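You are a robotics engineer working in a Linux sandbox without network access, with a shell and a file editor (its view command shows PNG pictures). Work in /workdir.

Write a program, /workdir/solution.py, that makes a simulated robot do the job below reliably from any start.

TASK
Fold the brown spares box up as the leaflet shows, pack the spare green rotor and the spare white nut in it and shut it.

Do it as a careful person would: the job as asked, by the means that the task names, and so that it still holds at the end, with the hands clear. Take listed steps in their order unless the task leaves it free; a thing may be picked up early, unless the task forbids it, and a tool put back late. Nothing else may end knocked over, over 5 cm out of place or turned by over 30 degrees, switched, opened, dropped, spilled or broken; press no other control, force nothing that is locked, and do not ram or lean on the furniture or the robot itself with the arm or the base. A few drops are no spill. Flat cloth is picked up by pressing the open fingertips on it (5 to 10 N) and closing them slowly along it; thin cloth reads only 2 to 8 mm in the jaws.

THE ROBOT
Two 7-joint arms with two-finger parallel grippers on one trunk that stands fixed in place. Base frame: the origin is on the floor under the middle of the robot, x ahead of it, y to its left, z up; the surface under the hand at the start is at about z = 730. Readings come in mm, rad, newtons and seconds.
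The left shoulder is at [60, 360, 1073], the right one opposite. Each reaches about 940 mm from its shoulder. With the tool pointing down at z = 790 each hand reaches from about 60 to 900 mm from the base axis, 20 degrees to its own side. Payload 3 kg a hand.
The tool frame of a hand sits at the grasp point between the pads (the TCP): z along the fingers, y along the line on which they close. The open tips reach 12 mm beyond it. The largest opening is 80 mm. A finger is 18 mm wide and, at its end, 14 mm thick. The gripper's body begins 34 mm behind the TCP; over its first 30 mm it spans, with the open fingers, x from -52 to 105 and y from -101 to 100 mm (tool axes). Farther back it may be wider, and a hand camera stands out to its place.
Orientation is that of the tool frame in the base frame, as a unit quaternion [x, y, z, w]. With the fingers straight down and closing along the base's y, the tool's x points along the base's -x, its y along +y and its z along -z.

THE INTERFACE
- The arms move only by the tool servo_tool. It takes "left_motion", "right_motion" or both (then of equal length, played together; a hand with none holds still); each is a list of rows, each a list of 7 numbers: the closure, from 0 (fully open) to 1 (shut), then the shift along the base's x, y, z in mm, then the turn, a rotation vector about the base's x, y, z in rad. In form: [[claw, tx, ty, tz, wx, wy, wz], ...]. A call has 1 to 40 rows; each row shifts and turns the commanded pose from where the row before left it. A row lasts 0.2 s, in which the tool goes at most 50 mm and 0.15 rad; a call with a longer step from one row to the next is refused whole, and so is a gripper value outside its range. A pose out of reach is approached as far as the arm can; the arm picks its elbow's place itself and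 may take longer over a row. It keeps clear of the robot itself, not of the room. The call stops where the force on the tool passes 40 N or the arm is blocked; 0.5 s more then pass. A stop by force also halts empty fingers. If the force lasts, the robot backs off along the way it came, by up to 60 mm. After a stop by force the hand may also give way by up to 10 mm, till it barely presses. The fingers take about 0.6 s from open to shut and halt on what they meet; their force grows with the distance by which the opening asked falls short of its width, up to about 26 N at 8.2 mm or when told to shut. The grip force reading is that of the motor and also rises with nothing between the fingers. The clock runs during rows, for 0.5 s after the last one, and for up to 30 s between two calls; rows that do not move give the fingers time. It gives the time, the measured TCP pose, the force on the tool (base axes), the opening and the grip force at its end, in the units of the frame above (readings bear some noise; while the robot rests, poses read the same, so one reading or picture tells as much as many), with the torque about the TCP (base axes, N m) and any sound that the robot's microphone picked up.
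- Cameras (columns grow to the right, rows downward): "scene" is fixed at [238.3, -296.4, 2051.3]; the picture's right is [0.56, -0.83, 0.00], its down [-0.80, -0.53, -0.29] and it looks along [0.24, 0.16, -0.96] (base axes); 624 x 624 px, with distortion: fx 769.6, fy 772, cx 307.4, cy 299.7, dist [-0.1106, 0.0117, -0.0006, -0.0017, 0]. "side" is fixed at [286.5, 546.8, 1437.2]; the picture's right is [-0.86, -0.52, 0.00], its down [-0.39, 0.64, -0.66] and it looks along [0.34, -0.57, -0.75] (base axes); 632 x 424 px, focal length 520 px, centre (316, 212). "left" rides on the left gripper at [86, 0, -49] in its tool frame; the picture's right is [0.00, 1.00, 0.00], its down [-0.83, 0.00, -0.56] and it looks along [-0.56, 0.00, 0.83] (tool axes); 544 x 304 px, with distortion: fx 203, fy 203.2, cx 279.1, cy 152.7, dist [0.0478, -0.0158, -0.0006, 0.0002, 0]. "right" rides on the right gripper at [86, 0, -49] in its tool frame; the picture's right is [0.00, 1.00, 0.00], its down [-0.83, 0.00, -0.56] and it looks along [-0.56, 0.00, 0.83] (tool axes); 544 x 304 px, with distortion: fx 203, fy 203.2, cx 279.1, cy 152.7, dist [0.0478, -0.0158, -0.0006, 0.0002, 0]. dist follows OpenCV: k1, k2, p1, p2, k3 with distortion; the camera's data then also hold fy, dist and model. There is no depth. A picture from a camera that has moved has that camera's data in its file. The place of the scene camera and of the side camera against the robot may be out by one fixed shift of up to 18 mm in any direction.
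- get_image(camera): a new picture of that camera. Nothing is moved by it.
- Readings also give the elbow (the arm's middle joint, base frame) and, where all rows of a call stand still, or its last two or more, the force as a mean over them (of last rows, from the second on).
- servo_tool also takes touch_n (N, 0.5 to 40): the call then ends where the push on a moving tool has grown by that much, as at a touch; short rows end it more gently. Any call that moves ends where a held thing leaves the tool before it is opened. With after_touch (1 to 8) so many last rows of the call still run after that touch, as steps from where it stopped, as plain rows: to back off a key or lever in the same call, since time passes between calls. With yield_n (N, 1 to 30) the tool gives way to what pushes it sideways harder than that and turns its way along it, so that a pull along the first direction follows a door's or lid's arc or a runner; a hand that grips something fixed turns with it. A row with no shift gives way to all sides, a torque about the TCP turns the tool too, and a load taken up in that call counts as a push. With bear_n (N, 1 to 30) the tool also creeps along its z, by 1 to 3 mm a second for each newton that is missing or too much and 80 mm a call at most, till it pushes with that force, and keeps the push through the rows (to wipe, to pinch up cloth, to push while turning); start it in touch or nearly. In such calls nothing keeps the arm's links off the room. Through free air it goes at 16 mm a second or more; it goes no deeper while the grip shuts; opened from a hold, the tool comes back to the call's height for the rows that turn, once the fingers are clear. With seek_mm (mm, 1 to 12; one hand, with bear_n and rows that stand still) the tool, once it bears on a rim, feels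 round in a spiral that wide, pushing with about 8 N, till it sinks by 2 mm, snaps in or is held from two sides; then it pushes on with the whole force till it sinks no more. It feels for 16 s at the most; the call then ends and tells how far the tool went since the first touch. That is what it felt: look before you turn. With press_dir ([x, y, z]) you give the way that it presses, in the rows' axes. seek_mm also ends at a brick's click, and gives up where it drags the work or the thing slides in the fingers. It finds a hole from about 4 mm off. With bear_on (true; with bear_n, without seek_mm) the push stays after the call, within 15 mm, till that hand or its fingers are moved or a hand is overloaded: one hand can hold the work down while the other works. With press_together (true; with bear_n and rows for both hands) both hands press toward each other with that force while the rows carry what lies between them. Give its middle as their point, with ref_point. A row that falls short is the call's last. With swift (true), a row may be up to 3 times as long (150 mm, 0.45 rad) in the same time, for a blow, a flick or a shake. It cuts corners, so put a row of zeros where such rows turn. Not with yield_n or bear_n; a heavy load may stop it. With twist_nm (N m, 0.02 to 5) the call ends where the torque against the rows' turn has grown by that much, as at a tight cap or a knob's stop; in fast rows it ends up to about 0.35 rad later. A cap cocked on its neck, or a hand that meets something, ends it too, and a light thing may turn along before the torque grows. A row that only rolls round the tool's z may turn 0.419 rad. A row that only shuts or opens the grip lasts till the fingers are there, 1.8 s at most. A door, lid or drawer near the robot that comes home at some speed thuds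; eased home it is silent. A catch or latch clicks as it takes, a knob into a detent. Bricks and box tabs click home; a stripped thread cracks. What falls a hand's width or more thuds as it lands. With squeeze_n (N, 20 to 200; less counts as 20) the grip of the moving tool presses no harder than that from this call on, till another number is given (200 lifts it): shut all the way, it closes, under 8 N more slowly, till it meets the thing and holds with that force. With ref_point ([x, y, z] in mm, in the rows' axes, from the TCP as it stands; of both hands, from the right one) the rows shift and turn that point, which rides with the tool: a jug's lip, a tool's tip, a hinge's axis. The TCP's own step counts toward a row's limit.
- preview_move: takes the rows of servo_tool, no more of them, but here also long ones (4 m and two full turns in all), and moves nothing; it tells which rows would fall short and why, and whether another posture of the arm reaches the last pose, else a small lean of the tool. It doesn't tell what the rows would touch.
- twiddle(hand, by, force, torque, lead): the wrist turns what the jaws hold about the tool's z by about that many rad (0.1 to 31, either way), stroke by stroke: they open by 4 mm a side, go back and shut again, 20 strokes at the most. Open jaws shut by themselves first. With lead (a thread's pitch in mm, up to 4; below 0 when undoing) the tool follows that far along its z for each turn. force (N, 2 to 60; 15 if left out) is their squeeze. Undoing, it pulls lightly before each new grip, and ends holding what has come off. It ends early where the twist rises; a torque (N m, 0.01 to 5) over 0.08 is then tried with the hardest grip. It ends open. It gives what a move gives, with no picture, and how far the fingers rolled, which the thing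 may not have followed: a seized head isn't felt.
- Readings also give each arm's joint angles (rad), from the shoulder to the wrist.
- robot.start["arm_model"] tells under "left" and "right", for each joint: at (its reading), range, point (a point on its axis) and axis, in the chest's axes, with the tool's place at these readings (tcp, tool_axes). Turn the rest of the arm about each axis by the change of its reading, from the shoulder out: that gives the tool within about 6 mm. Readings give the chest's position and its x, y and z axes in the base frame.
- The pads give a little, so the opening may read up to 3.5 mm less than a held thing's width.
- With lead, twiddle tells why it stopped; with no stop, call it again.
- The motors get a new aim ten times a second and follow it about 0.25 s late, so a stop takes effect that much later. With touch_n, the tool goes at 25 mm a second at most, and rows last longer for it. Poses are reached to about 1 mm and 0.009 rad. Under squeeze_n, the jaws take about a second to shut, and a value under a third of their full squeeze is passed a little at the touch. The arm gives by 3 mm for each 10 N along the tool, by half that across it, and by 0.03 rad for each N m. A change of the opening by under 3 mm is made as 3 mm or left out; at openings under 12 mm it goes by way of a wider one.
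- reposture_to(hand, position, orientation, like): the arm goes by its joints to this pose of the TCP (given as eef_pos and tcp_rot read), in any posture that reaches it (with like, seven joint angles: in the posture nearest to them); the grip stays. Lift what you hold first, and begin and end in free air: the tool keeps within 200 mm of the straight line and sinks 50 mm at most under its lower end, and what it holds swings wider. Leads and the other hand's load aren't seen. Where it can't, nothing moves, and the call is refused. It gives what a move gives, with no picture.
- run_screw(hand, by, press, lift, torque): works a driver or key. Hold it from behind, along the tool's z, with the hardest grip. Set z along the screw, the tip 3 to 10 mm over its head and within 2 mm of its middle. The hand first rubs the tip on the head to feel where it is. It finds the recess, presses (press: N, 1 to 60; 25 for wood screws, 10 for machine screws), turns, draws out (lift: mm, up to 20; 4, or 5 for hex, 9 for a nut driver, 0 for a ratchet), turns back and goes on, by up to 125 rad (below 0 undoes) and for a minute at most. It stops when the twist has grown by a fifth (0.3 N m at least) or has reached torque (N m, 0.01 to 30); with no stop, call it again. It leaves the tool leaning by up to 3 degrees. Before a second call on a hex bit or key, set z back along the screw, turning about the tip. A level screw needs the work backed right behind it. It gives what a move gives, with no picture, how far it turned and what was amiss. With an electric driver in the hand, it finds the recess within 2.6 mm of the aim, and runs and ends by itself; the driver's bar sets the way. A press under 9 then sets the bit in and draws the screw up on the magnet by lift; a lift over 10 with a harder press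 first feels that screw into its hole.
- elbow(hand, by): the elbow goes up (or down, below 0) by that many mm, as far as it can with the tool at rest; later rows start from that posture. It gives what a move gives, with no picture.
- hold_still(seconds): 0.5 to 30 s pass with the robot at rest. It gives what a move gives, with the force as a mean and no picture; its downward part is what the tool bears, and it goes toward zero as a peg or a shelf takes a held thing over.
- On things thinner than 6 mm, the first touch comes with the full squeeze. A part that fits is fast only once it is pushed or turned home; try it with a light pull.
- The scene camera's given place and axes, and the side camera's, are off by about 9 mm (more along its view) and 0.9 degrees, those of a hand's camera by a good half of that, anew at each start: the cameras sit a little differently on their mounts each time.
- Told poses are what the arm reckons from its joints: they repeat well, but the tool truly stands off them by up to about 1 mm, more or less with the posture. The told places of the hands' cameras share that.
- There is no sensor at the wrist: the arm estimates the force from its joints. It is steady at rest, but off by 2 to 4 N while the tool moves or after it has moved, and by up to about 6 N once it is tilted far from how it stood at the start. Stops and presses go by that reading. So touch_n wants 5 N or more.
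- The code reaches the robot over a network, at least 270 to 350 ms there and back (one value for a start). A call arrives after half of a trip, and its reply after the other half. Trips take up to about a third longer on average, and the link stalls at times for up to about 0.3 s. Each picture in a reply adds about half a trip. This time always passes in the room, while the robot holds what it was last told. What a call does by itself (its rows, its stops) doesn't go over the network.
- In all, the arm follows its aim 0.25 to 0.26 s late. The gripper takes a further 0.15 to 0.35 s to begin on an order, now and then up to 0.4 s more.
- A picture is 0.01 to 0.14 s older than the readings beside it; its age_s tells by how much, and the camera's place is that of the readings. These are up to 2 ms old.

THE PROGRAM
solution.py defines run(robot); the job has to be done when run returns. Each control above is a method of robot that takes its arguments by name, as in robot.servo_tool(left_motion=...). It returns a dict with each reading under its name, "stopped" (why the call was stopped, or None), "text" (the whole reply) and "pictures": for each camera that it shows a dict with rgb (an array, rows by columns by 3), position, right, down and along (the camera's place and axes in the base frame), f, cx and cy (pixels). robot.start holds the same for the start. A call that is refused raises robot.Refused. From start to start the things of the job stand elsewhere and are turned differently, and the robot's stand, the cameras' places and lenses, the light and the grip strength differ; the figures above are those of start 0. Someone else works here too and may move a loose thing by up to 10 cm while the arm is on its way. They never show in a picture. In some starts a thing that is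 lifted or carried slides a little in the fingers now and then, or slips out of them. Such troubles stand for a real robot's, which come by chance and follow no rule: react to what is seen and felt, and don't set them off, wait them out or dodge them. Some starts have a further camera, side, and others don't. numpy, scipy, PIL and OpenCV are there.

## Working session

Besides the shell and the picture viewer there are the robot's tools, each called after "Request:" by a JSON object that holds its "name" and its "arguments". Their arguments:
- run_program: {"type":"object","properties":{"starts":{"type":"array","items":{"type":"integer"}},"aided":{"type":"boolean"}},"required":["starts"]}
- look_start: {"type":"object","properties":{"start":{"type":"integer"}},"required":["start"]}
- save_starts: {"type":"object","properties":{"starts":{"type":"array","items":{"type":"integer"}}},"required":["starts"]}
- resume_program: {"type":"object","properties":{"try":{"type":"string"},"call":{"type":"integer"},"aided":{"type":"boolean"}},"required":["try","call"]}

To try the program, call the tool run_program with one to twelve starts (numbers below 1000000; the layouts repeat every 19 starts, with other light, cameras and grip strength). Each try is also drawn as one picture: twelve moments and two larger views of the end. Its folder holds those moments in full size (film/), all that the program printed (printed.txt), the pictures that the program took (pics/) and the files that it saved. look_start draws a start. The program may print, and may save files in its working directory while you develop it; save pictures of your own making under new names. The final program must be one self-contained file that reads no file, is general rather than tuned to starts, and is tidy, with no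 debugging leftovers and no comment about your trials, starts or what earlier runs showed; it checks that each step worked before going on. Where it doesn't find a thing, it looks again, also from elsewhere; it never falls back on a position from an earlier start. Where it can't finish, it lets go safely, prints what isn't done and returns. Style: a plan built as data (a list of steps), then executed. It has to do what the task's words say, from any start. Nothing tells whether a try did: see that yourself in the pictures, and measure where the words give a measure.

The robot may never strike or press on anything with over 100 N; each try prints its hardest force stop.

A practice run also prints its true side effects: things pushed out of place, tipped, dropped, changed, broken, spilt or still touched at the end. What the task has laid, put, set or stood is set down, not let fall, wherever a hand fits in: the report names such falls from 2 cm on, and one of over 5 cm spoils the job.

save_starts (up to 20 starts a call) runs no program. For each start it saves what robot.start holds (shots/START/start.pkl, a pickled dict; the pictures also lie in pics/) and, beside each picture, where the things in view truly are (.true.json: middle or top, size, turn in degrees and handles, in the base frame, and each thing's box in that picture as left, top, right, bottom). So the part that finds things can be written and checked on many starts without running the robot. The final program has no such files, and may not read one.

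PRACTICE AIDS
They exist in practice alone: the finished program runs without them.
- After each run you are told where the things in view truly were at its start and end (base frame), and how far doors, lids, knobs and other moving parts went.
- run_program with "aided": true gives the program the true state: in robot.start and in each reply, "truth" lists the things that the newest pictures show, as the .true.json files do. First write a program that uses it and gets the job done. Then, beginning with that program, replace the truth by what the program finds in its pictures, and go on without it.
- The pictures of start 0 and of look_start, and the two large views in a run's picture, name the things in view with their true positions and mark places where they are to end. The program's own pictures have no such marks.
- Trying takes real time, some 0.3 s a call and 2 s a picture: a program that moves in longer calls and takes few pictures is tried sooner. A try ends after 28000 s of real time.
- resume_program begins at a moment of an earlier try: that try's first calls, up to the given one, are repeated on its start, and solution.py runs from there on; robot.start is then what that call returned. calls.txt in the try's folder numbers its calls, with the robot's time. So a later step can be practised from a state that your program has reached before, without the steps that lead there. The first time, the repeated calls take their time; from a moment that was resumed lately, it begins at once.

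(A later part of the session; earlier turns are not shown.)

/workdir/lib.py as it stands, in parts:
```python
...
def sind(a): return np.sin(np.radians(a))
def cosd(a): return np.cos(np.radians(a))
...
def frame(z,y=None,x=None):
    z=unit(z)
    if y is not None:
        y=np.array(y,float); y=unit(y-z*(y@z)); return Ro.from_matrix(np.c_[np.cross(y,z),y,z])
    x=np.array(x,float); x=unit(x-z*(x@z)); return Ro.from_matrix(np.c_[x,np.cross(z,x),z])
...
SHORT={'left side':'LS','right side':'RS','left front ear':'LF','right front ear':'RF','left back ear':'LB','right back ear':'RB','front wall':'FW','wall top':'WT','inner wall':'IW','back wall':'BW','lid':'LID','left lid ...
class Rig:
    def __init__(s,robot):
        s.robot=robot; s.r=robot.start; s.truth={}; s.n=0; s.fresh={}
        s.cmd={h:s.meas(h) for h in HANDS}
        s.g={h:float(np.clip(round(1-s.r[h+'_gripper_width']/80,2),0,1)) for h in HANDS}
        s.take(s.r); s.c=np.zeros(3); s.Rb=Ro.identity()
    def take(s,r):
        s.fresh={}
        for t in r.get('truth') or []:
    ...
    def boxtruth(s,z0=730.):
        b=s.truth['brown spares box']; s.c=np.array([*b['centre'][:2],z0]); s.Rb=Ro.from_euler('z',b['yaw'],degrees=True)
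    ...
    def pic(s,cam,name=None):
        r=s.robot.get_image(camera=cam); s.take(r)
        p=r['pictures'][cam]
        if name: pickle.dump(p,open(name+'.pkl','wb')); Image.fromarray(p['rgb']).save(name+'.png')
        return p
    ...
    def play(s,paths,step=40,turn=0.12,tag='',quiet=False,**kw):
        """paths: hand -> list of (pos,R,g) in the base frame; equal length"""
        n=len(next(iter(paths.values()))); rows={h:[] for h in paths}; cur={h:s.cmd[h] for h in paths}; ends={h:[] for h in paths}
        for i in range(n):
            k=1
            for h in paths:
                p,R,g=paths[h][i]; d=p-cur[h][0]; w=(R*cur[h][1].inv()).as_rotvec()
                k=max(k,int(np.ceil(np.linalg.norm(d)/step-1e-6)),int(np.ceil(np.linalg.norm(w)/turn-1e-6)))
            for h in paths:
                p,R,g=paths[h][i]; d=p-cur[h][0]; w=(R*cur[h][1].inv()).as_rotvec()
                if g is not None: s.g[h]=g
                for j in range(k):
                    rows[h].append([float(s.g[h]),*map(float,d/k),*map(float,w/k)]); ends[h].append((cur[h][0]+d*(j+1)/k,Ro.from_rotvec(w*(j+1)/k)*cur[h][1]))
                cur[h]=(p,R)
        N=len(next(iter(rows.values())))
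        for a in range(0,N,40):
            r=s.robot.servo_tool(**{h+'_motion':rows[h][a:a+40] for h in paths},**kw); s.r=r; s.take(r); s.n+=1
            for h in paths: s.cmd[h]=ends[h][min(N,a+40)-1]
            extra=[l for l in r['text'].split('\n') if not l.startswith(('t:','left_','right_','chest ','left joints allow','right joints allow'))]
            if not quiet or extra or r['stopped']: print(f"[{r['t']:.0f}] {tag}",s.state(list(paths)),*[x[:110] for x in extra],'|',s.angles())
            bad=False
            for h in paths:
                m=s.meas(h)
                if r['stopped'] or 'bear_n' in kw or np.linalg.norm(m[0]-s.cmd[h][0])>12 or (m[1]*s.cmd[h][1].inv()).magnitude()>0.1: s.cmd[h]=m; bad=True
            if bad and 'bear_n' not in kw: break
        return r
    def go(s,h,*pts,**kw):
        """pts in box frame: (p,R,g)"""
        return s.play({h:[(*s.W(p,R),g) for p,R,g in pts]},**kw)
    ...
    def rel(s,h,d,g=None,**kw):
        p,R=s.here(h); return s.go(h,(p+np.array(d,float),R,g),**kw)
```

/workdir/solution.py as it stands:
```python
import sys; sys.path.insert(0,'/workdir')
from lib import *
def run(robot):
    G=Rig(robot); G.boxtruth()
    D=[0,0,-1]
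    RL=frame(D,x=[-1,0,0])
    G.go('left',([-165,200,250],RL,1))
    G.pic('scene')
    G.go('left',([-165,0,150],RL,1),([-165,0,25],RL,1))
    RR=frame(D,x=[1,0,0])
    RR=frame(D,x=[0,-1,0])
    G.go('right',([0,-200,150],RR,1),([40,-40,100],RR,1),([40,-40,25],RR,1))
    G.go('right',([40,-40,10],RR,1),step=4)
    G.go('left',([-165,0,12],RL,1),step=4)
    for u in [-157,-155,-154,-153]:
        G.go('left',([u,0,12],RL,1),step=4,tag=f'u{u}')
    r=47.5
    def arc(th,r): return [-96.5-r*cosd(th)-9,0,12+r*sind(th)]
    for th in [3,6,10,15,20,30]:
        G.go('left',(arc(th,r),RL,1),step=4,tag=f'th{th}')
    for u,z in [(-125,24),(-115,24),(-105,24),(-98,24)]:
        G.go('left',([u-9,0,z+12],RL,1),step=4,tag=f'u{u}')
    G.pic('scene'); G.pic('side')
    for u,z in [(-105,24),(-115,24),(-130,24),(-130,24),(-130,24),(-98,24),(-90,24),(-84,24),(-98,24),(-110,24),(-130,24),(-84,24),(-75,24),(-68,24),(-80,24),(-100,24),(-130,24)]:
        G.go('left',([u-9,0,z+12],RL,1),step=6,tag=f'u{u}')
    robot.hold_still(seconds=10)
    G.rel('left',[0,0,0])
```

```bash
cd /workdir; cut -c1-250 $(ls -d runs/* | tail -1)/printed.txt
```

```text
[3]   L [-163.7  199.1  250.4] e[ 1.3 -0.9  0.4] F[-1.1 -1.6  0.5] w0.0 |  box=[0 0 1] y-7 t0
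[7]   L [-164.6   -0.5   25. ] e[ 0.4 -0.5  0. ] F[-0.9 -1.9  0.3] w0.0 |  box=[0 0 1] y-7 t0
[12]   R [ 39.1 -39.2  24.2] e[-0.9  0.8 -0.8] F[-0.8 -0.1 -2.1] w0.0 |  box=[0 0 1] y-7 t0
[14]   R [ 39.5 -39.4  14.9] e[-0.5  0.6  4.9] F[-4.2 -3.5 10.2] w0.0 |  box=[0 0 1] y-7 t0
[15]   L [-165.3   -0.2   12.7] e[-0.3 -0.2  0.7] F[-0.9 -0.6  0.9] w0.0 |  box=[0 0 1] y-7 t0
[17] u-157  L [-163.7   -0.7   12.9] e[-6.7 -0.7  0.9] F[-1.1 -0.1  0.8] w0.0 left hand out of reach, approached as far as the arm can: row 2 (row 2: the arm would meet the other arm; shor |  box=[0 0 1] y-7 t0
[18] u-155  L [-163.9   -0.6   12.9] e[-8.9 -0.6  0.9] F[-1.4 -0.4  0.7] w0.0 |  box=[1 0 1] y-7 t0
[19] u-154  L [-162.8   -0.7   12.6] e[-8.8 -0.7  0.6] F[-1.1 -0.3  0.3] w0.0 |  box=[1 0 1] y-7 t0
[20] u-153  L [-162.7   -0.6   12.5] e[-9.7 -0.6  0.5] F[-0.8 -0.2  0.3] w0.0 |  box=[1 0 1] y-7 t0
[21] th3  L [-162.8   -0.6   14.8] e[-9.9 -0.6  0.3] F[-1.2 -1.1 -0.9] w0.0 |  box=[1 0 1] y-7 t0
[22] th6  L [-162.8   -0.6   14.7] e[-10.1  -0.6  -2.3] F[-1.3 -1.2 -0.9] w0.0 |  box=[1 0 1] y-7 t0
[23] th10  L [-162.8   -0.6   14.7] e[-10.6  -0.6  -5.5] F[-1.1 -1.  -1. ] w0.0 left hand out of reach, approached as far as the arm can: row 1 (row 1: the arm would meet the other arm; shor |  box=[1 0 1] y-7 t0
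[24] th15  L [-162.8   -0.6   14.7] e[-11.5  -0.6  -9.6] F[-1.1 -1.  -1. ] w0.0 |  box=[1 0 1] y-7 t0
[25] th20  L [-162.8   -0.6   14.7] e[-12.7  -0.6 -13.5] F[-1.2 -1.1 -1. ] w0.0 left hand out of reach, approached as far as the arm can: row 1 (row 1: the arm would meet the other arm; shor |  box=[1 0 1] y-7 t0
[26] th30  L [-162.8   -0.6   14.7] e[-16.2  -0.6 -21. ] F[-1.2 -1.2 -0.8] w0.0 left hand out of reach, approached as far as the arm can: row 1 (row 1: the arm would meet the other arm; shor |  box=[1 0 1] y-7 t0
[28] u-125  L [-162.8   -0.6   14.7] e[-28.8  -0.6 -21.3] F[-1.3 -1.3 -0.9] w0.0 left hand out of reach, approached as far as the arm can: row 1 (row 1: the arm would meet the other arm; shor |  box=[1 0 1] y-7 t0
[28] u-115  L [-162.8   -0.6   14.7] e[-38.8  -0.6 -21.3] F[-1.2 -1.3 -0.9] w0.0 left hand out of reach, approached as far as the arm can: row 1 (row 1: the arm would meet the other arm; shor |  box=[1 0 1] y-7 t0
[30] u-105  L [-162.8   -0.6   14.7] e[-48.8  -0.6 -21.3] F[-1.2 -1.3 -1. ] w0.0 left hand out of reach, approached as far as the arm can: row 1 (row 1: the arm would meet the other arm; shor |  box=[1 0 1] y-7 t0
[31] u-98  L [-162.8   -0.6   14.7] e[-55.8  -0.6 -21.3] F[-1.4 -1.1 -1.1] w0.0 left hand out of reach, approached as far as the arm can: row 1 (row 1: the arm would meet the other arm; shor |  box=[1 0 1] y-7 t0
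[33] u-105  L [-162.8   -0.6   14.7] e[-48.8  -0.6 -21.3] F[-1.3 -1.1 -0.9] w0.0 left hand out of reach, approached as far as the arm can: row 1 (row 1: the arm would meet the other arm; shor |  box=[1 0 1] y-7 t0
[34] u-115  L [-162.8   -0.6   14.7] e[-38.8  -0.6 -21.3] F[-1.2 -1.3 -1.1] w0.0 left hand out of reach, approached as far as the arm can: row 1 (row 1: the arm would meet the other arm; shor |  box=[1 0 1] y-7 t0
[35] u-130  L [-162.8   -0.6   14.7] e[-23.8  -0.6 -21.3] F[-1.2 -1.2 -1.1] w0.0 left hand out of reach, approached as far as the arm can: row 1 (row 1: the arm would meet the other arm; shor |  box=[1 0 1] y-7 t0
[36] u-130  L [-162.8   -0.6   14.7] e[-23.8  -0.6 -21.3] F[-1.3 -1.1 -0.9] w0.0 left hand out of reach, approached as far as the arm can: row 1 (row 1: the arm would meet the other arm; shor |  box=[1 0 1] y-7 t0
[37] u-130  L [-162.8   -0.6   14.7] e[-23.8  -0.6 -21.3] F[-1.1 -1.2 -1.2] w0.0 left hand out of reach, approached as far as the arm can: row 1 (row 1: the arm would meet the other arm; shor |  box=[1 0 1] y-7 t0
[38] u-98  L [-162.8   -0.6   14.7] e[-55.8  -0.6 -21.3] F[-1.1 -1.  -1.2] w0.0 left hand out of reach, approached as far as the arm can: row 1 (row 1: the arm would meet the other arm; shor |  box=[1 0 1] y-7 t0
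[39] u-90  L [-162.8   -0.6   14.7] e[-63.8  -0.6 -21.3] F[-1.4 -1.1 -1.1] w0.0 left hand out of reach, approached as far as the arm can: row 1 (row 1: the arm would meet the other arm; shor |  box=[1 0 1] y-7 t0
[40] u-84  L [-162.8   -0.6   14.7] e[-69.8  -0.6 -21.3] F[-1.2 -1.1 -1.1] w0.0 left hand out of reach, approached as far as the arm can: row 1 (row 1: the arm would meet the other arm; shor |  box=[1 0 1] y-7 t0
[41] u-98  L [-162.8   -0.6   14.7] e[-55.8  -0.6 -21.3] F[-1.2 -1.1 -1.1] w0.0 left hand out of reach, approached as far as the arm can: row 1 (row 1: the arm would meet the other arm; shor |  box=[1 0 1] y-7 t0
[42] u-110  L [-162.8   -0.6   14.7] e[-43.8  -0.6 -21.3] F[-1.1 -1.1 -1.1] w0.0 left hand out of reach, approached as far as the arm can: row 1 (row 1: the arm would meet the other arm; shor |  box=[1 0 1] y-7 t0
[43] u-130  L [-162.8   -0.6   14.7] e[-23.8  -0.6 -21.3] F[-1.2 -1.2 -1.1] w0.0 left hand out of reach, approached as far as the arm can: row 1 (row 1: the arm would meet the other arm; shor |  box=[1 0 1] y-7 t0
[44] u-84  L [-162.8   -0.6   14.7] e[-69.8  -0.6 -21.3] F[-1.2 -1.1 -1.1] w0.0 left hand out of reach, approached as far as the arm can: row 1 (row 1: the arm would meet the other arm; shor |  box=[1 0 1] y-7 t0
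[45] u-75  L [-162.8   -0.6   14.7] e[-78.8  -0.6 -21.3] F[-1.1 -1.2 -1. ] w0.0 left hand out of reach, approached as far as the arm can: row 1 (row 1: the arm would meet the other arm; shor |  box=[1 0 1] y-7 t0
[46] u-68  L [-162.8   -0.6   14.7] e[-85.8  -0.6 -21.3] F[-1.3 -1.2 -1.2] w0.0 left hand out of reach, approached as far as the arm can: row 1 (row 1: the arm would meet the other arm; shor |  box=[1 0 1] y-7 t0
[47] u-80  L [-162.8   -0.6   14.7] e[-73.8  -0.6 -21.3] F[-1.1 -1.1 -0.9] w0.0 left hand out of reach, approached as far as the arm can: row 1 (row 1: the arm would meet the other arm; shor |  box=[1 0 1] y-7 t0
[48] u-100  L [-162.8   -0.6   14.7] e[-53.8  -0.6 -21.3] F[-1.1 -0.9 -1. ] w0.0 left hand out of reach, approached as far as the arm can: row 1 (row 1: the arm would meet the other arm; shor |  box=[1 0 1] y-7 t0
[49] u-130  L [-162.8   -0.6   14.7] e[-23.8  -0.6 -21.3] F[-1.2 -1.3 -0.9] w0.0 left hand out of reach, approached as far as the arm can: row 1 (row 1: the arm would meet the other arm; shor |  box=[1 0 1] y-7 t0
[61]   L [-162.8   -0.6   14.7] e[-0. -0.  0.] F[-1.2 -1.1 -1.1] w0.0 |  box=[1 0 1] y-7 t0
```

```bash
cd /workdir; ls runs/005_start0/pics; python3 -c "
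from PIL import Image
import glob
a=Image.open(sorted(glob.glob('runs/005_start0/pics/*scene.png'))[-1]);b=Image.open(sorted(glob.glob('runs/005_start0/pics/*side.png'))[-1])
W=Image.new('RGB',(624+632,624));W.paste(a,(0,0));W.paste(b,(624,0));W.save('my/a.png')"
```

```text
000_left.json
000_left.png
000_right.json
000_right.png
000_scene.json
000_scene.png
000_side.json
000_side.png
002_scene.json
002_scene.png
025_scene.json
025_scene.png
026_side.json
026_side.png
```

View /workdir/my/a.png

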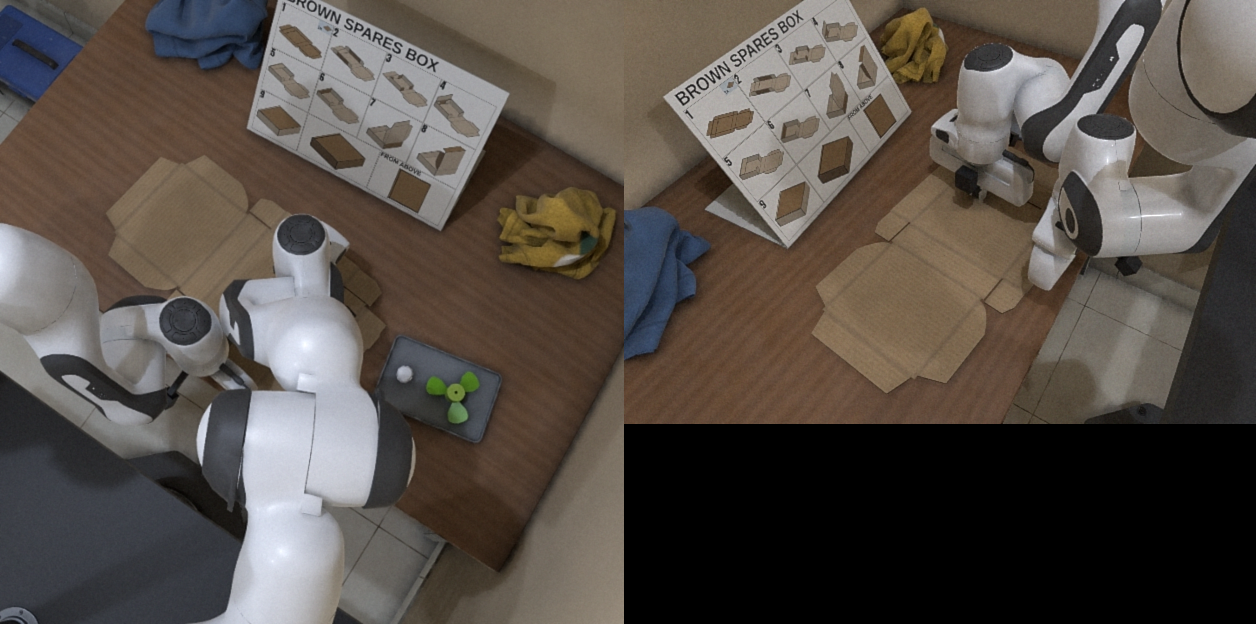

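```bash
cd /workdir; python3 - <<'E'
s=open('lib.py').read()
s=s.replace("class Rig:","""class Stop(Exception): pass
_log=open('log.txt','a')
def log(*a): print(*a,file=_log,flush=True)
class Rig:""")
s=s.replace("""r['stopped']: print(f""","""r['stopped']: log(f""")
s=s.replace("            bad=False\n","            bad=False\n            if 'out of reach' in r['text'] and s.strict: raise Stop(r['text'][-400:])\n")
s=s.replace("s.n=0; s.fresh={}","s.n=0; s.fresh={}; s.strict=True")
s=s.replace("_log=open('log.txt','a')\ndef log(*a): print(*a,file=_log,flush=True)","def log(*a):\n    with open('log.txt','a') as f: print(*a,file=f)")
open('lib.py','w').write(s)
s=open('solution.py').read()
s=s.replace("RR=frame(D,x=[0,-1,0])","RR=frame([0,sind(30),-cosd(30)],x=[0,-1,0])").replace("[40,-40,10]","[40,-60,13]").replace("[40,-40,","[40,-60,")
s=s.replace("[-165,0,","[-165,40,").replace("[u,0,12]","[u,40,12]").replace("-9,0,","-9,40,")
open('solution.py','w').write(s)
E
cat > my/L <<'E'
#!/bin/bash
d=$(ls -d /workdir/runs/* | tail -${N:-1} | head -1); echo $d; cut -c1-${C:-220} $d/log.txt | tail -${1:-200}
E
chmod +x my/L
```

```text
(no output)
```

Request:
{"name": "run_program", "arguments": {"starts": [0], "aided": true}}

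```text
start 0: the program ran to its end; ended at 69 s after 41 calls; force stops 0; side effects: spares box is still touched; picture: runs/006_start0/film.png
truly, at the start (base frame, mm): brown spares box middle [541.0, -29.0, 731.0], turned -7.0 degrees; spare green rotor middle [562.0, -396.0, 746.0], turned -139.0 degrees; brown spares box inside top [541.0, -27.0, 733.0], turned -7.0 degrees; spare white nut middle [550.0, -301.0, 743.0], turned -169.0 degrees; brown spares box right side middle [661.0, -43.0, 731.0], turned to 0.0 degrees (shut 90.0, open 0.0); brown spares box right back ear middle [674.0, 69.0, 731.0], turned to 0.0 degrees (shut 90.0, open 0.0); brown spares box back wall middle [554.0, 83.0, 731.0], turned to -0.0 degrees (shut 90.0, open 0.0); brown spares box right front ear middle [647.0, -157.0, 731.0], turned to -0.0 degrees (shut 90.0, open 0.0); brown spares box front wall middle [528.0, -142.0, 731.0], turned to -0.0 degrees (shut 90.0, open 0.0); brown spares box wall top middle [525.0, -169.0, 731.0], turned to -0.0 degrees (shut 90.0, open 0.0); brown spares box left side middle [421.0, -15.0, 731.0], turned to 0.0 degrees (shut 90.0, open 0.0); brown spares box right lid wing middle [677.0, 181.0, 731.0], turned to 0.0 degrees (shut 90.0, open 0.0); spares box leaflet middle [903.0, -4.0, 863.0], turned -87.0 degrees; brown spares box lid middle [567.0, 191.0, 731.0], turned to 0.0 degrees (shut 90.0, open 0.0); brown spares box inner wall middle [521.0, -196.0, 731.0], turned to 0.0 degrees (shut 90.0, open 0.0); brown spares box left back ear middle [435.0, 97.0, 731.0], turned to 0.0 degrees (shut 90.0, open 0.0)
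truly, at the end (base frame, mm): brown spares box middle [542.0, -29.0, 731.0], turned -7.0 degrees; spare green rotor middle [562.0, -396.0, 746.0], turned -139.0 degrees; brown spares box inside top [543.0, -27.0, 733.0], turned -7.0 degrees; spare white nut middle [550.0, -301.0, 743.0], turned -169.0 degrees; brown spares box left side middle [423.0, -14.0, 732.0], turned to 0.4 degrees (shut 90.0, open 0.0); brown spares box front wall middle [529.0, -141.0, 732.0], turned to 0.0 degrees (shut 90.0, open 0.0); brown spares box left back ear middle [436.0, 98.0, 732.0], turned to 0.0 degrees (shut 90.0, open 0.0); brown spares box wall top middle [525.0, -168.0, 732.0], turned to -0.0 degrees (shut 90.0, open 0.0); brown spares box right front ear middle [648.0, -158.0, 732.0], turned to 0.0 degrees (shut 90.0, open 0.0); brown spares box right side middle [662.0, -44.0, 732.0], turned to 0.0 degrees (shut 90.0, open 0.0); brown spares box inner wall middle [522.0, -195.0, 732.0], turned to -0.0 degrees (shut 90.0, open 0.0); brown spares box left front ear middle [409.0, -128.0, 732.0], turned to 0.0 degrees (shut 90.0, open 0.0); brown spares box back wall middle [556.0, 84.0, 731.0], turned to -0.0 degrees (shut 90.0, open 0.0); brown spares box left lid wing middle [460.0, 207.0, 732.0], turned to 0.0 degrees (shut 90.0, open 0.0); brown spares box right back ear middle [676.0, 68.0, 732.0], turned to 0.0 degrees (shut 90.0, open 0.0); brown spares box lid middle [569.0, 191.0, 731.0], turned to -0.0 degrees (shut 90.0, open 0.0)
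truly, parts that move: brown spares box right side turns from 90 (shut) to 0 (open) degrees: 0 at the start, 0 to 0 on the way, 0 at the end; brown spares box right back ear turns from 90 (shut) to 0 (open) degrees: 0 at the start, 0 to 0 on the way, 0 at the end; brown spares box back wall turns from 90 (shut) to 0 (open) degrees: -0 at the start, -0 to -0 on the way, -0 at the end; brown spares box right front ear turns from 90 (shut) to 0 (open) degrees: -0 at the start, -0 to -0 on the way, 0 at the end; brown spares box front wall turns from 90 (shut) to 0 (open) degrees: -0 at the start, -0 to -0 on the way, 0 at the end; brown spares box wall top turns from 90 (shut) to 0 (open) degrees: -0 at the start, -0 to -0 on the way, -0 at the end; brown spares box left side turns from 90 (shut) to 0 (open) degrees: 0 at the start, 0 to 0.4 on the way, 0.4 at the end; brown spares box right lid wing turns from 90 (shut) to 0 (open) degrees: 0 at the start, 0 to 0 on the way, 0 at the end
```

```bash
cd /workdir; my/L
```

```text
/workdir/runs/006_start0
[3]   L [-164.1  198.5  250.5] e[ 0.9 -1.5  0.5] F[-2.  -0.3  0.3] w0.0 |  box=[0 0 1] y-7 t0
[7]   L [-164.3   39.3   25. ] e[ 0.7 -0.7  0. ] F[-2.5 -1.   0.6] w0.0 |  box=[0 0 1] y-7 t0
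[12]   R [ 39.3 -59.8  24. ] e[-0.7  0.2 -1. ] F[-0.8  0.2 -3.2] w0.0 |  box=[0 0 1] y-7 t0
[13]   R [ 39.2 -60.1  17.6] e[-0.8 -0.1  4.6] F[-3.  -1.9 10.5] w0.0 |  box=[0 0 1] y-7 t0
[15]   L [-165.1   39.1   12.5] e[-0.1 -0.9  0.5] F[ 0.6 -0.4  0.5] w0.0 |  box=[0 0 1] y-7 t0
[16] u-157  L [-157.4   39.4   12.4] e[-0.4 -0.6  0.4] F[-0.1 -0.7  0.6] w0.0 |  box=[0 0 1] y-7 t0
[17] u-155  L [-154.5   39.3   13. ] e[ 0.5 -0.7  1. ] F[ 0.  -0.2  0.1] w0.0 |  box=[0 0 1] y-7 t0
[18] u-154  L [-153.8   39.    13. ] e[ 0.2 -1.   1. ] F[-1.3  0.1  0.5] w0.0 |  box=[0 0 1] y-7 t0
[19] u-153  L [-153.3   39.1   13.1] e[-0.3 -0.9  1.1] F[-3.2  0.3  0.8] w0.0 |  box=[1 0 1] y-7 t0
[20] th3  L [-152.8   38.9   15.1] e[ 0.2 -1.1  0.6] F[-3.1 -1.1  1.1] w0.0 |  box=[1 0 1] y-7 t0
[21] th6  L [-152.1   39.2   17.9] e[ 0.6 -0.8  0.9] F[-0.9 -1.6 -0.8] w0.0 |  box=[1 0 1] y-7 t0
[22] th10  L [-151.8   39.9   20.9] e[ 0.5 -0.1  0.7] F[-0.6 -1.5 -1.8] w0.0 |  box=[1 0 1] y-7 t0
[23] th15  L [-151.5   39.2   24.7] e[-0.1 -0.8  0.4] F[-1.5 -2.  -0.9] w0.0 |  box=[1 0 1] y-7 t0
[25] th20  L [-149.7   39.2   28.9] e[ 0.4 -0.8  0.7] F[-2.  -1.1 -0.5] w0.0 |  box=[1 0 1] y-7 t0
[26] th30  L [-146.4   39.6   35.8] e[ 0.2 -0.4  0. ] F[-2.5 -0.  -0.1] w0.0 |  box=[1 0 1] y-7 t0
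[28] u-125  L [-133.7   39.4   37.2] e[ 0.3 -0.6  1.2] F[ 0.2 -2.3  0.5] w0.0 |  box=[1 0 1] y-7 t0
[29] u-115  L [-123.6   39.5   37.1] e[ 0.4 -0.5  1.1] F[-2.1 -2.3 -0.7] w0.0 |  box=[1 0 1] y-7 t0
[30] u-105  L [-113.7   39.3   36.6] e[ 0.3 -0.7  0.6] F[-2.4 -0.9  1.9] w0.0 |  box=[1 0 1] y-7 t0
[32] u-98  L [-106.9   39.4   36.9] e[ 0.1 -0.6  0.9] F[-1.7 -1.2  0.7] w0.0 |  box=[1 0 1] y-7 t0
[34] u-105  L [-113.9   39.7   37. ] e[ 0.1 -0.3  1. ] F[-1.3 -1.   0.9] w0.0 |  box=[1 0 1] y-7 t0
[35] u-115  L [-123.8   39.6   37. ] e[ 0.2 -0.4  1. ] F[-1.  -1.6  1. ] w0.0 |  box=[1 0 1] y-7 t0
[36] u-130  L [-138.5   39.5   36.8] e[ 0.5 -0.5  0.8] F[-0.1 -0.1  0.9] w0.0 |  box=[1 0 1] y-7 t0
[38] u-130  L [-138.7   39.5   36.9] e[ 0.3 -0.5  0.9] F[-0.2 -0.   0.8] w0.0 |  box=[1 0 1] y-7 t0
[39] u-130  L [-138.7   39.5   36.9] e[ 0.3 -0.5  0.9] F[-0.3 -0.3  0.8] w0.0 |  box=[1 0 1] y-7 t0
[41] u-98  L [-106.7   39.7   36.4] e[ 0.3 -0.3  0.4] F[-1.  -0.2  0.2] w0.0 |  box=[1 0 1] y-7 t0
[42] u-90  L [-98.8  39.8  36.5] e[ 0.2 -0.2  0.5] F[-0.8 -0.6 -1.1] w0.0 |  box=[1 0 1] y-7 t0
[43] u-84  L [-93.1  39.5  37. ] e[-0.1 -0.5  1. ] F[-0.3 -1.   0. ] w0.0 |  box=[1 0 1] y-7 t0
[44] u-98  L [-106.7   39.7   37.4] e[ 0.3 -0.3  1.4] F[-1.1 -1.5  1.2] w0.0 |  box=[1 0 1] y-7 t0
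[46] u-110  L [-118.6   39.6   37.3] e[ 0.4 -0.4  1.3] F[-1.3  0.9  0.1] w0.0 |  box=[1 0 1] y-7 t0
[47] u-130  L [-138.7   39.7   37.2] e[ 0.3 -0.3  1.2] F[-0.8 -3.   1.3] w0.0 |  box=[1 0 1] y-7 t0
[50] u-84  L [-93.   39.6  37.1] e[-0.  -0.4  1.1] F[-1.  -1.2  0.9] w0.0 |  box=[1 0 1] y-7 t0
[51] u-75  L [-84.2  40.   36.5] e[-0.2  0.   0.5] F[ 0.1 -0.9  1.7] w0.0 |  box=[1 0 1] y-7 t0
[52] u-68  L [-77.1  39.5  37. ] e[-0.1 -0.5  1. ] F[-1.4 -0.5  0.7] w0.0 |  box=[1 0 1] y-7 t0
[53] u-80  L [-88.9  39.8  37.1] e[ 0.1 -0.2  1.1] F[-1.   0.2  1.2] w0.0 |  box=[1 0 1] y-7 t0
[55] u-100  L [-108.4   39.7   37.3] e[ 0.6 -0.3  1.3] F[-0.9 -0.  -0.9] w0.0 |  box=[1 0 1] y-7 t0
[57] u-130  L [-139.2   39.    36.7] e[-0.2 -1.   0.7] F[-1.  -1.9  0.2] w0.0 |  box=[1 0 1] y-7 t0
[69]   L [-139.2   39.    36.6] e[-0.2 -1.   0.6] F[-0.7 -2.  -0.1] w0.0 |  box=[1 0 1] y-7 t0
```

```bash
cd /workdir; cat > solution.py <<'E'
import sys; sys.path.insert(0,'/workdir')
from lib import *
def run(robot):
    G=Rig(robot); G.boxtruth()
    D=[0,0,-1]
    RL=frame(D,x=[-1,0,0])
    q=dict(quiet=True)
    G.go('left',([-165,200,250],RL,1),**q)
    G.pic('scene')
    G.go('left',([-165,40,150],RL,1),([-165,40,25],RL,1),**q)
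    RR=frame([0,sind(30),-cosd(30)],x=[0,-1,0])
    G.go('right',([0,-200,150],RR,1),([20,0,100],RR,1),([20,0,25],RR,1),**q)
    G.go('right',([20,0,9],RR,1),step=4)
    def trial(R,g,off,dl,v=40,z0=11):
        log('trial',off,dl)
        G.go('left',([-150-off,v,60],R,g),([-150-off,v,20],R,g),**q)
        G.go('left',([-150-off,v,z0],R,g),step=4)
        G.go('left',([-145-off+dl,v,z0],R,g),step=2)
        for dz in [2,4,7,11]:
            G.go('left',([-145-off+dl+dz*dz/96,v,z0+dz],R,g),step=2)
        if G.truth['LS']['now']>5: return True
        G.rel('left',[-10,0,0],**q)
    for dl in (2,3.5):
        if trial(RL,1,9,dl): return
    R2=frame(D,y=[-1,0,0])
    G.go('left',([-165,40,60],RL,1),([-165,60,60],R2,1),**q)
    for dl in (1.5,3):
        if trial(R2,1,14,dl,v=60): return
E
```

```text
(no output)
```

Request:
{"name": "run_program", "arguments": {"starts": [0], "aided": true}}

```text
start 0: the program ran to its end; ended at 59 s after 37 calls; force stops 0; side effects: spares box is still touched; spares box left side is still touched; picture: runs/007_start0/film.png
truly, at the start (base frame, mm): brown spares box middle [541.0, -29.0, 731.0], turned -7.0 degrees; spare green rotor middle [562.0, -396.0, 746.0], turned -139.0 degrees; brown spares box inside top [541.0, -27.0, 733.0], turned -7.0 degrees; spare white nut middle [550.0, -301.0, 743.0], turned -169.0 degrees; brown spares box right side middle [661.0, -43.0, 731.0], turned to 0.0 degrees (shut 90.0, open 0.0); brown spares box right back ear middle [674.0, 69.0, 731.0], turned to 0.0 degrees (shut 90.0, open 0.0); brown spares box back wall middle [554.0, 83.0, 731.0], turned to -0.0 degrees (shut 90.0, open 0.0); brown spares box right front ear middle [647.0, -157.0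, 731.0], turned to -0.0 degrees (shut 90.0, open 0.0); brown spares box front wall middle [528.0, -142.0, 731.0], turned to -0.0 degrees (shut 90.0, open 0.0); brown spares box wall top middle [525.0, -169.0, 731.0], turned to -0.0 degrees (shut 90.0, open 0.0); brown spares box left side middle [421.0, -15.0, 731.0], turned to 0.0 degrees (shut 90.0, open 0.0); brown spares box right lid wing middle [677.0, 181.0, 731.0], turned to 0.0 degrees (shut 90.0, open 0.0); spares box leaflet middle [903.0, -4.0, 863.0], turned -87.0 degrees; brown spares box lid middle [567.0, 191.0, 731.0], turned to 0.0 degrees (shut 90.0, open 0.0); brown spares box inner wall middle [521.0, -196.0, 731.0], turned to 0.0 degrees (shut 90.0, open 0.0); brown spares box left back ear middle [435.0, 97.0, 731.0], turned to 0.0 degrees (shut 90.0, open 0.0)
truly, at the end (base frame, mm): brown spares box middle [543.0, -29.0, 731.0], turned -7.0 degrees; spare green rotor middle [562.0, -396.0, 746.0], turned -139.0 degrees; brown spares box inside top [543.0, -27.0, 733.0], turned -7.0 degrees; spare white nut middle [550.0, -301.0, 743.0], turned -169.0 degrees; brown spares box left back ear middle [438.0, 98.0, 735.0], turned to 0.0 degrees (shut 90.0, open 0.0); brown spares box left side middle [424.0, -14.0, 735.0], turned to 9.3 degrees (shut 90.0, open 0.0); brown spares box right side middle [663.0, -44.0, 732.0], turned to 0.0 degrees (shut 90.0, open 0.0); brown spares box front wall middle [529.0, -141.0, 732.0], turned to 0.0 degrees (shut 90.0, open 0.0); brown spares box back wall middle [557.0, 84.0, 731.0], turned to 0.0 degrees (shut 90.0, open 0.0); brown spares box wall top middle [526.0, -168.0, 732.0], turned to -0.0 degrees (shut 90.0, open 0.0); brown spares box right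 back ear middle [676.0, 68.0, 732.0], turned to 0.0 degrees (shut 90.0, open 0.0); brown spares box right front ear middle [649.0, -158.0, 732.0], turned to 0.0 degrees (shut 90.0, open 0.0); brown spares box inner wall middle [522.0, -195.0, 732.0], turned to -0.0 degrees (shut 90.0, open 0.0); brown spares box left lid wing middle [461.0, 208.0, 732.0], turned to 0.0 degrees (shut 90.0, open 0.0); brown spares box left front ear middle [410.0, -128.0, 735.0], turned to 0.0 degrees (shut 90.0, open 0.0); brown spares box lid middle [570.0, 191.0, 732.0], turned to -0.0 degrees (shut 90.0, open 0.0)
truly, parts that move: brown spares box right side turns from 90 (shut) to 0 (open) degrees: 0 at the start, 0 to 0 on the way, 0 at the end; brown spares box right back ear turns from 90 (shut) to 0 (open) degrees: 0 at the start, 0 to 0 on the way, 0 at the end; brown spares box back wall turns from 90 (shut) to 0 (open) degrees: -0 at the start, -0 to -0 on the way, 0 at the end; brown spares box right front ear turns from 90 (shut) to 0 (open) degrees: -0 at the start, -0 to -0 on the way, 0 at the end; brown spares box front wall turns from 90 (shut) to 0 (open) degrees: -0 at the start, -0 to -0 on the way, 0 at the end; brown spares box wall top turns from 90 (shut) to 0 (open) degrees: -0 at the start, -0 to -0 on the way, -0 at the end; brown spares box left side turns from 90 (shut) to 0 (open) degrees: 0 at the start, 0 to 9.3 on the way, 9.3 at the end; brown spares box right lid wing turns from 90 (shut) to 0 (open) degrees: 0 at the start, 0 to 0 on the way, 0 at the end
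```

```bash
cd /workdir; my/L
```

```text
/workdir/runs/007_start0
[14]   R [20.1  0.2 17.4] e[0.1 0.2 8.4] F[-7.3 -2.9 17.7] w0.0 |  box=[0 0 1] y-7 t0
trial 9 2
[16]   L [-158.8   39.1   11.8] e[ 0.2 -0.9  0.8] F[-2.8  2.4  8. ] w0.0 |  box=[0 0 1] y-7 t0
[18]   L [-153.4   39.4   11.6] e[-1.4 -0.6  0.6] F[-4.6 -0.6  1.9] w0.0 |  box=[1 0 1] y-7 t0
[19]   L [-153.2   39.4   12.5] e[-1.3 -0.6 -0.5] F[-3.2 -0.5 -1.4] w0.0 | LS=1 box=[1 0 1] y-7 t0
[21]   L [-153.1   38.8   15.2] e[-1.2 -1.2  0.2] F[-3.9 -0.9 -0.2] w0.0 | LS=1 box=[1 0 1] y-7 t0
[22]   L [-151.3   39.3   18.1] e[ 0.2 -0.7  0.1] F[-2.2 -0.5  0.5] w0.0 | LS=1 box=[1 0 1] y-7 t0
[23]   L [-150.6   39.5   22.1] e[ 0.1 -0.5  0.1] F[-1.8 -1.4 -0.1] w0.0 | LS=1 box=[1 0 1] y-7 t0
trial 9 3.5
[27]   L [-159.7   39.8   11.7] e[-0.7 -0.2  0.7] F[-5.3  0.5  3.7] w0.0 | LS=1 box=[1 0 1] y-7 t0
[29]   L [-152.6   39.4   11.7] e[-2.1 -0.6  0.7] F[-7.8 -1.5  2.8] w0.0 | LS=1 box=[1 0 1] y-7 t0
[30]   L [-152.4   39.6   12. ] e[-1.9 -0.4 -1. ] F[-7.  -1.9  0. ] w0.0 | LS=1 box=[1 0 1] y-7 t0
[31]   L [-152.3   39.6   13.8] e[-1.9 -0.4 -1.2] F[-6.9 -1.5 -0.7] w0.0 | LS=2 box=[2 0 1] y-7 t0
[32]   L [-149.3   39.2   18.1] e[ 0.7 -0.8  0.1] F[-1.2 -1.4  0.1] w0.0 | LS=1 box=[2 0 1] y-7 t0
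[34]   L [-149.5   39.9   22.3] e[-0.2 -0.1  0.3] F[-1.2 -1.9  0.5] w0.0 | LS=1 box=[2 0 1] y-7 t0
trial 14 1.5
[41]   L [-164.    59.2   11.8] e[-0.  -0.8  0.8] F[-1.3 -1.9  4.4] w0.0 | LS=1 box=[2 0 1] y-7 t0
[43]   L [-157.4   59.6   11.7] e[ 0.1 -0.4  0.7] F[-1.3 -0.5  4.9] w0.0 | LS=1 box=[2 0 1] y-7 t0
[44]   L [-157.6   59.7   12.8] e[-0.1 -0.3 -0.2] F[-0.4 -1.2  1.1] w0.0 | LS=1 box=[2 0 1] y-7 t0
[46]   L [-156.6   59.6   15.4] e[ 0.7 -0.4  0.4] F[-0.6 -0.5  1.2] w0.0 | LS=1 box=[2 0 1] y-7 t0
[47]   L [-156.7   60.    18.4] e[ 0.3 -0.   0.4] F[-1.  -0.6  0.7] w0.0 | LS=1 box=[2 0 1] y-7 t0
[48]   L [-156.    59.5   22.2] e[ 0.2 -0.5  0.2] F[-1.1 -1.  -0.9] w0.0 | LS=1 box=[2 0 1] y-7 t0
trial 14 3
[52]   L [-163.8   59.4   11.9] e[ 0.2 -0.6  0.9] F[-1.8  0.1  2.8] w0.0 | LS=1 box=[2 0 1] y-7 t0
[54]   L [-156.4   60.4   11.7] e[-0.4  0.4  0.7] F[-3.9 -0.7  3.8] w0.0 | LS=1 box=[2 0 1] y-7 t0
[55]   L [-156.2   60.    12.3] e[-0.2  0.  -0.7] F[-3.6  1.3 -0.4] w0.0 | LS=2 box=[2 0 1] y-7 t0
[56]   L [-156.3   59.6   14.4] e[-0.5 -0.4 -0.6] F[-4.7 -0.6 -1. ] w0.0 | LS=4 box=[2 0 1] y-7 t0
[57]   L [-155.8   59.8   16.8] e[-0.4 -0.2 -1.2] F[-3.4 -0.7 -2.6] w0.0 | LS=6 box=[2 0 1] y-7 t0
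[59]   L [-155.2   59.7   21.2] e[-0.5 -0.3 -0.8] F[-6.2 -1.4 -2.3] w0.0 | LS=9 box=[2 0 1] y-7 t0
```

```bash
cd /workdir; cat > solution.py <<'E'
import sys; sys.path.insert(0,'/workdir')
from lib import *
def run(robot):
    G=Rig(robot); G.boxtruth()
    D=[0,0,-1]
    RL=frame(D,x=[-1,0,0])
    q=dict(quiet=True)
    G.go('left',([-165,200,250],RL,0),**q)
    G.pic('scene')
    RR=frame([0,sind(35),-cosd(35)],x=[0,-1,0])
    G.go('right',([0,-200,150],RR,1),([-20,-60,100],RR,1),([-20,-60,25],RR,1),**q)
    G.go('right',([-20,-60,10],RR,1),step=4)
    t=4
    R=frame([sind(t),0,-cosd(t)],y=[-1,0,0])
    tip=R.apply([0,40,12])
    def P(u,z,v=55): return (np.array([u,v,z])-tip,R,0)
    G.go('left',P(-152,100,200),P(-152,100),P(-152,12),**q)
    for dl in (1.5,3,4.5):
        log('trial',dl)
        G.go('left',P(-152,0.3),step=4)
        G.go('left',P(-145+dl,0.3),step=2)
        for dz in [2,4,7,11,16,22]:
            G.go('left',P(-96.5-np.sqrt((48.5-dl)**2-dz*dz),0.3+dz),step=2)
        if G.truth['LS']['now']>5: break
        G.go('left',P(-152,12),**q)
    for u in [-125,-112,-130,-98,-115,-130,-90,-105,-125,-83,-95,-120,-75,-90,-110,-66,-85,-110]:
        G.go('left',P(u,22),step=6,tag=f'u{u}')
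    robot.hold_still(seconds=10)
    G.rel('left',[0,0,0])
    G.pic('scene');G.pic('side');G.pic('left');G.pic('right')
E
```

```text
(no output)
```

Request:
{"name": "run_program", "arguments": {"starts": [0], "aided": true}}

```text
start 0: the program ran to its end; ended at 100 s after 56 calls; force stops 0; side effects: spares box is still touched; spares box inner is still touched; picture: runs/008_start0/film.png
truly, at the start (base frame, mm): brown spares box middle [541.0, -29.0, 731.0], turned -7.0 degrees; spare green rotor middle [562.0, -396.0, 746.0], turned -139.0 degrees; brown spares box inside top [541.0, -27.0, 733.0], turned -7.0 degrees; spare white nut middle [550.0, -301.0, 743.0], turned -169.0 degrees; brown spares box right side middle [661.0, -43.0, 731.0], turned to 0.0 degrees (shut 90.0, open 0.0); brown spares box right back ear middle [674.0, 69.0, 731.0], turned to 0.0 degrees (shut 90.0, open 0.0); brown spares box back wall middle [554.0, 83.0, 731.0], turned to -0.0 degrees (shut 90.0, open 0.0); brown spares box right front ear middle [647.0, -157.0, 731.0], turned to -0.0 degrees (shut 90.0, open 0.0); brown spares box front wall middle [528.0, -142.0, 731.0], turned to -0.0 degrees (shut 90.0, open 0.0); brown spares box wall top middle [525.0, -169.0, 731.0], turned to -0.0 degrees (shut 90.0, open 0.0); brown spares box left side middle [421.0, -15.0, 731.0], turned to 0.0 degrees (shut 90.0, open 0.0); brown spares box right lid wing middle [677.0, 181.0, 731.0], turned to 0.0 degrees (shut 90.0, open 0.0); spares box leaflet middle [903.0, -4.0, 863.0], turned -87.0 degrees; brown spares box lid middle [567.0, 191.0, 731.0], turned to 0.0 degrees (shut 90.0, open 0.0); brown spares box inner wall middle [521.0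, -196.0, 731.0], turned to 0.0 degrees (shut 90.0, open 0.0); brown spares box left back ear middle [435.0, 97.0, 731.0], turned to 0.0 degrees (shut 90.0, open 0.0)
truly, at the end (base frame, mm): brown spares box middle [544.0, -29.0, 731.0], turned -8.0 degrees; spare green rotor middle [562.0, -396.0, 746.0], turned -139.0 degrees; brown spares box inside top [544.0, -28.0, 733.0], turned -8.0 degrees; spare white nut middle [550.0, -301.0, 743.0], turned -169.0 degrees; brown spares box front wall middle [529.0, -142.0, 732.0], turned to 0.0 degrees (shut 90.0, open 0.0); brown spares box left side middle [425.0, -13.0, 732.0], turned to 0.7 degrees (shut 90.0, open 0.0); brown spares box left back ear middle [440.0, 99.0, 732.0], turned to 0.0 degrees (shut 90.0, open 0.0); brown spares box wall top middle [525.0, -169.0, 732.0], turned to -0.0 degrees (shut 90.0, open 0.0); brown spares box back wall middle [560.0, 83.0, 731.0], turned to 0.0 degrees (shut 90.0, open 0.0); brown spares box inner wall middle [521.0, -195.0, 731.0], turned to 0.0 degrees (shut 90.0, open 0.0); brown spares box left front ear middle [409.0, -127.0, 732.0], turned to -0.0 degrees (shut 90.0, open 0.0); brown spares box right front ear middle [648.0, -160.0, 732.0], turned to 0.0 degrees (shut 90.0, open 0.0); brown spares box right side middle [664.0, -46.0, 732.0], turned to 0.0 degrees (shut 90.0, open 0.0); brown spares box left lid wing middle [465.0, 208.0, 732.0], turned to 0.0 degrees (shut 90.0, open 0.0); brown spares box lid middle [575.0, 190.0, 731.0], turned to -0.0 degrees (shut 90.0, open 0.0); brown spares box right back ear middle [679.0, 66.0, 732.0], turned to 0.0 degrees (shut 90.0, open 0.0)
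truly, parts that move: brown spares box right side turns from 90 (shut) to 0 (open) degrees: 0 at the start, 0 to 0 on the way, 0 at the end; brown spares box right back ear turns from 90 (shut) to 0 (open) degrees: 0 at the start, 0 to 0 on the way, 0 at the end; brown spares box back wall turns from 90 (shut) to 0 (open) degrees: -0 at the start, -0 to -0 on the way, 0 at the end; brown spares box right front ear turns from 90 (shut) to 0 (open) degrees: -0 at the start, -0 to -0 on the way, 0 at the end; brown spares box front wall turns from 90 (shut) to 0 (open) degrees: -0 at the start, -0 to -0 on the way, 0 at the end; brown spares box wall top turns from 90 (shut) to 0 (open) degrees: -0 at the start, -0 to -0 on the way, -0 at the end; brown spares box left side turns from 90 (shut) to 0 (open) degrees: 0 at the start, 0 to 5.4 on the way, 0.7 at the end; brown spares box right lid wing turns from 90 (shut) to 0 (open) degrees: 0 at the start, 0 to 0 on the way, 0 at the end
```

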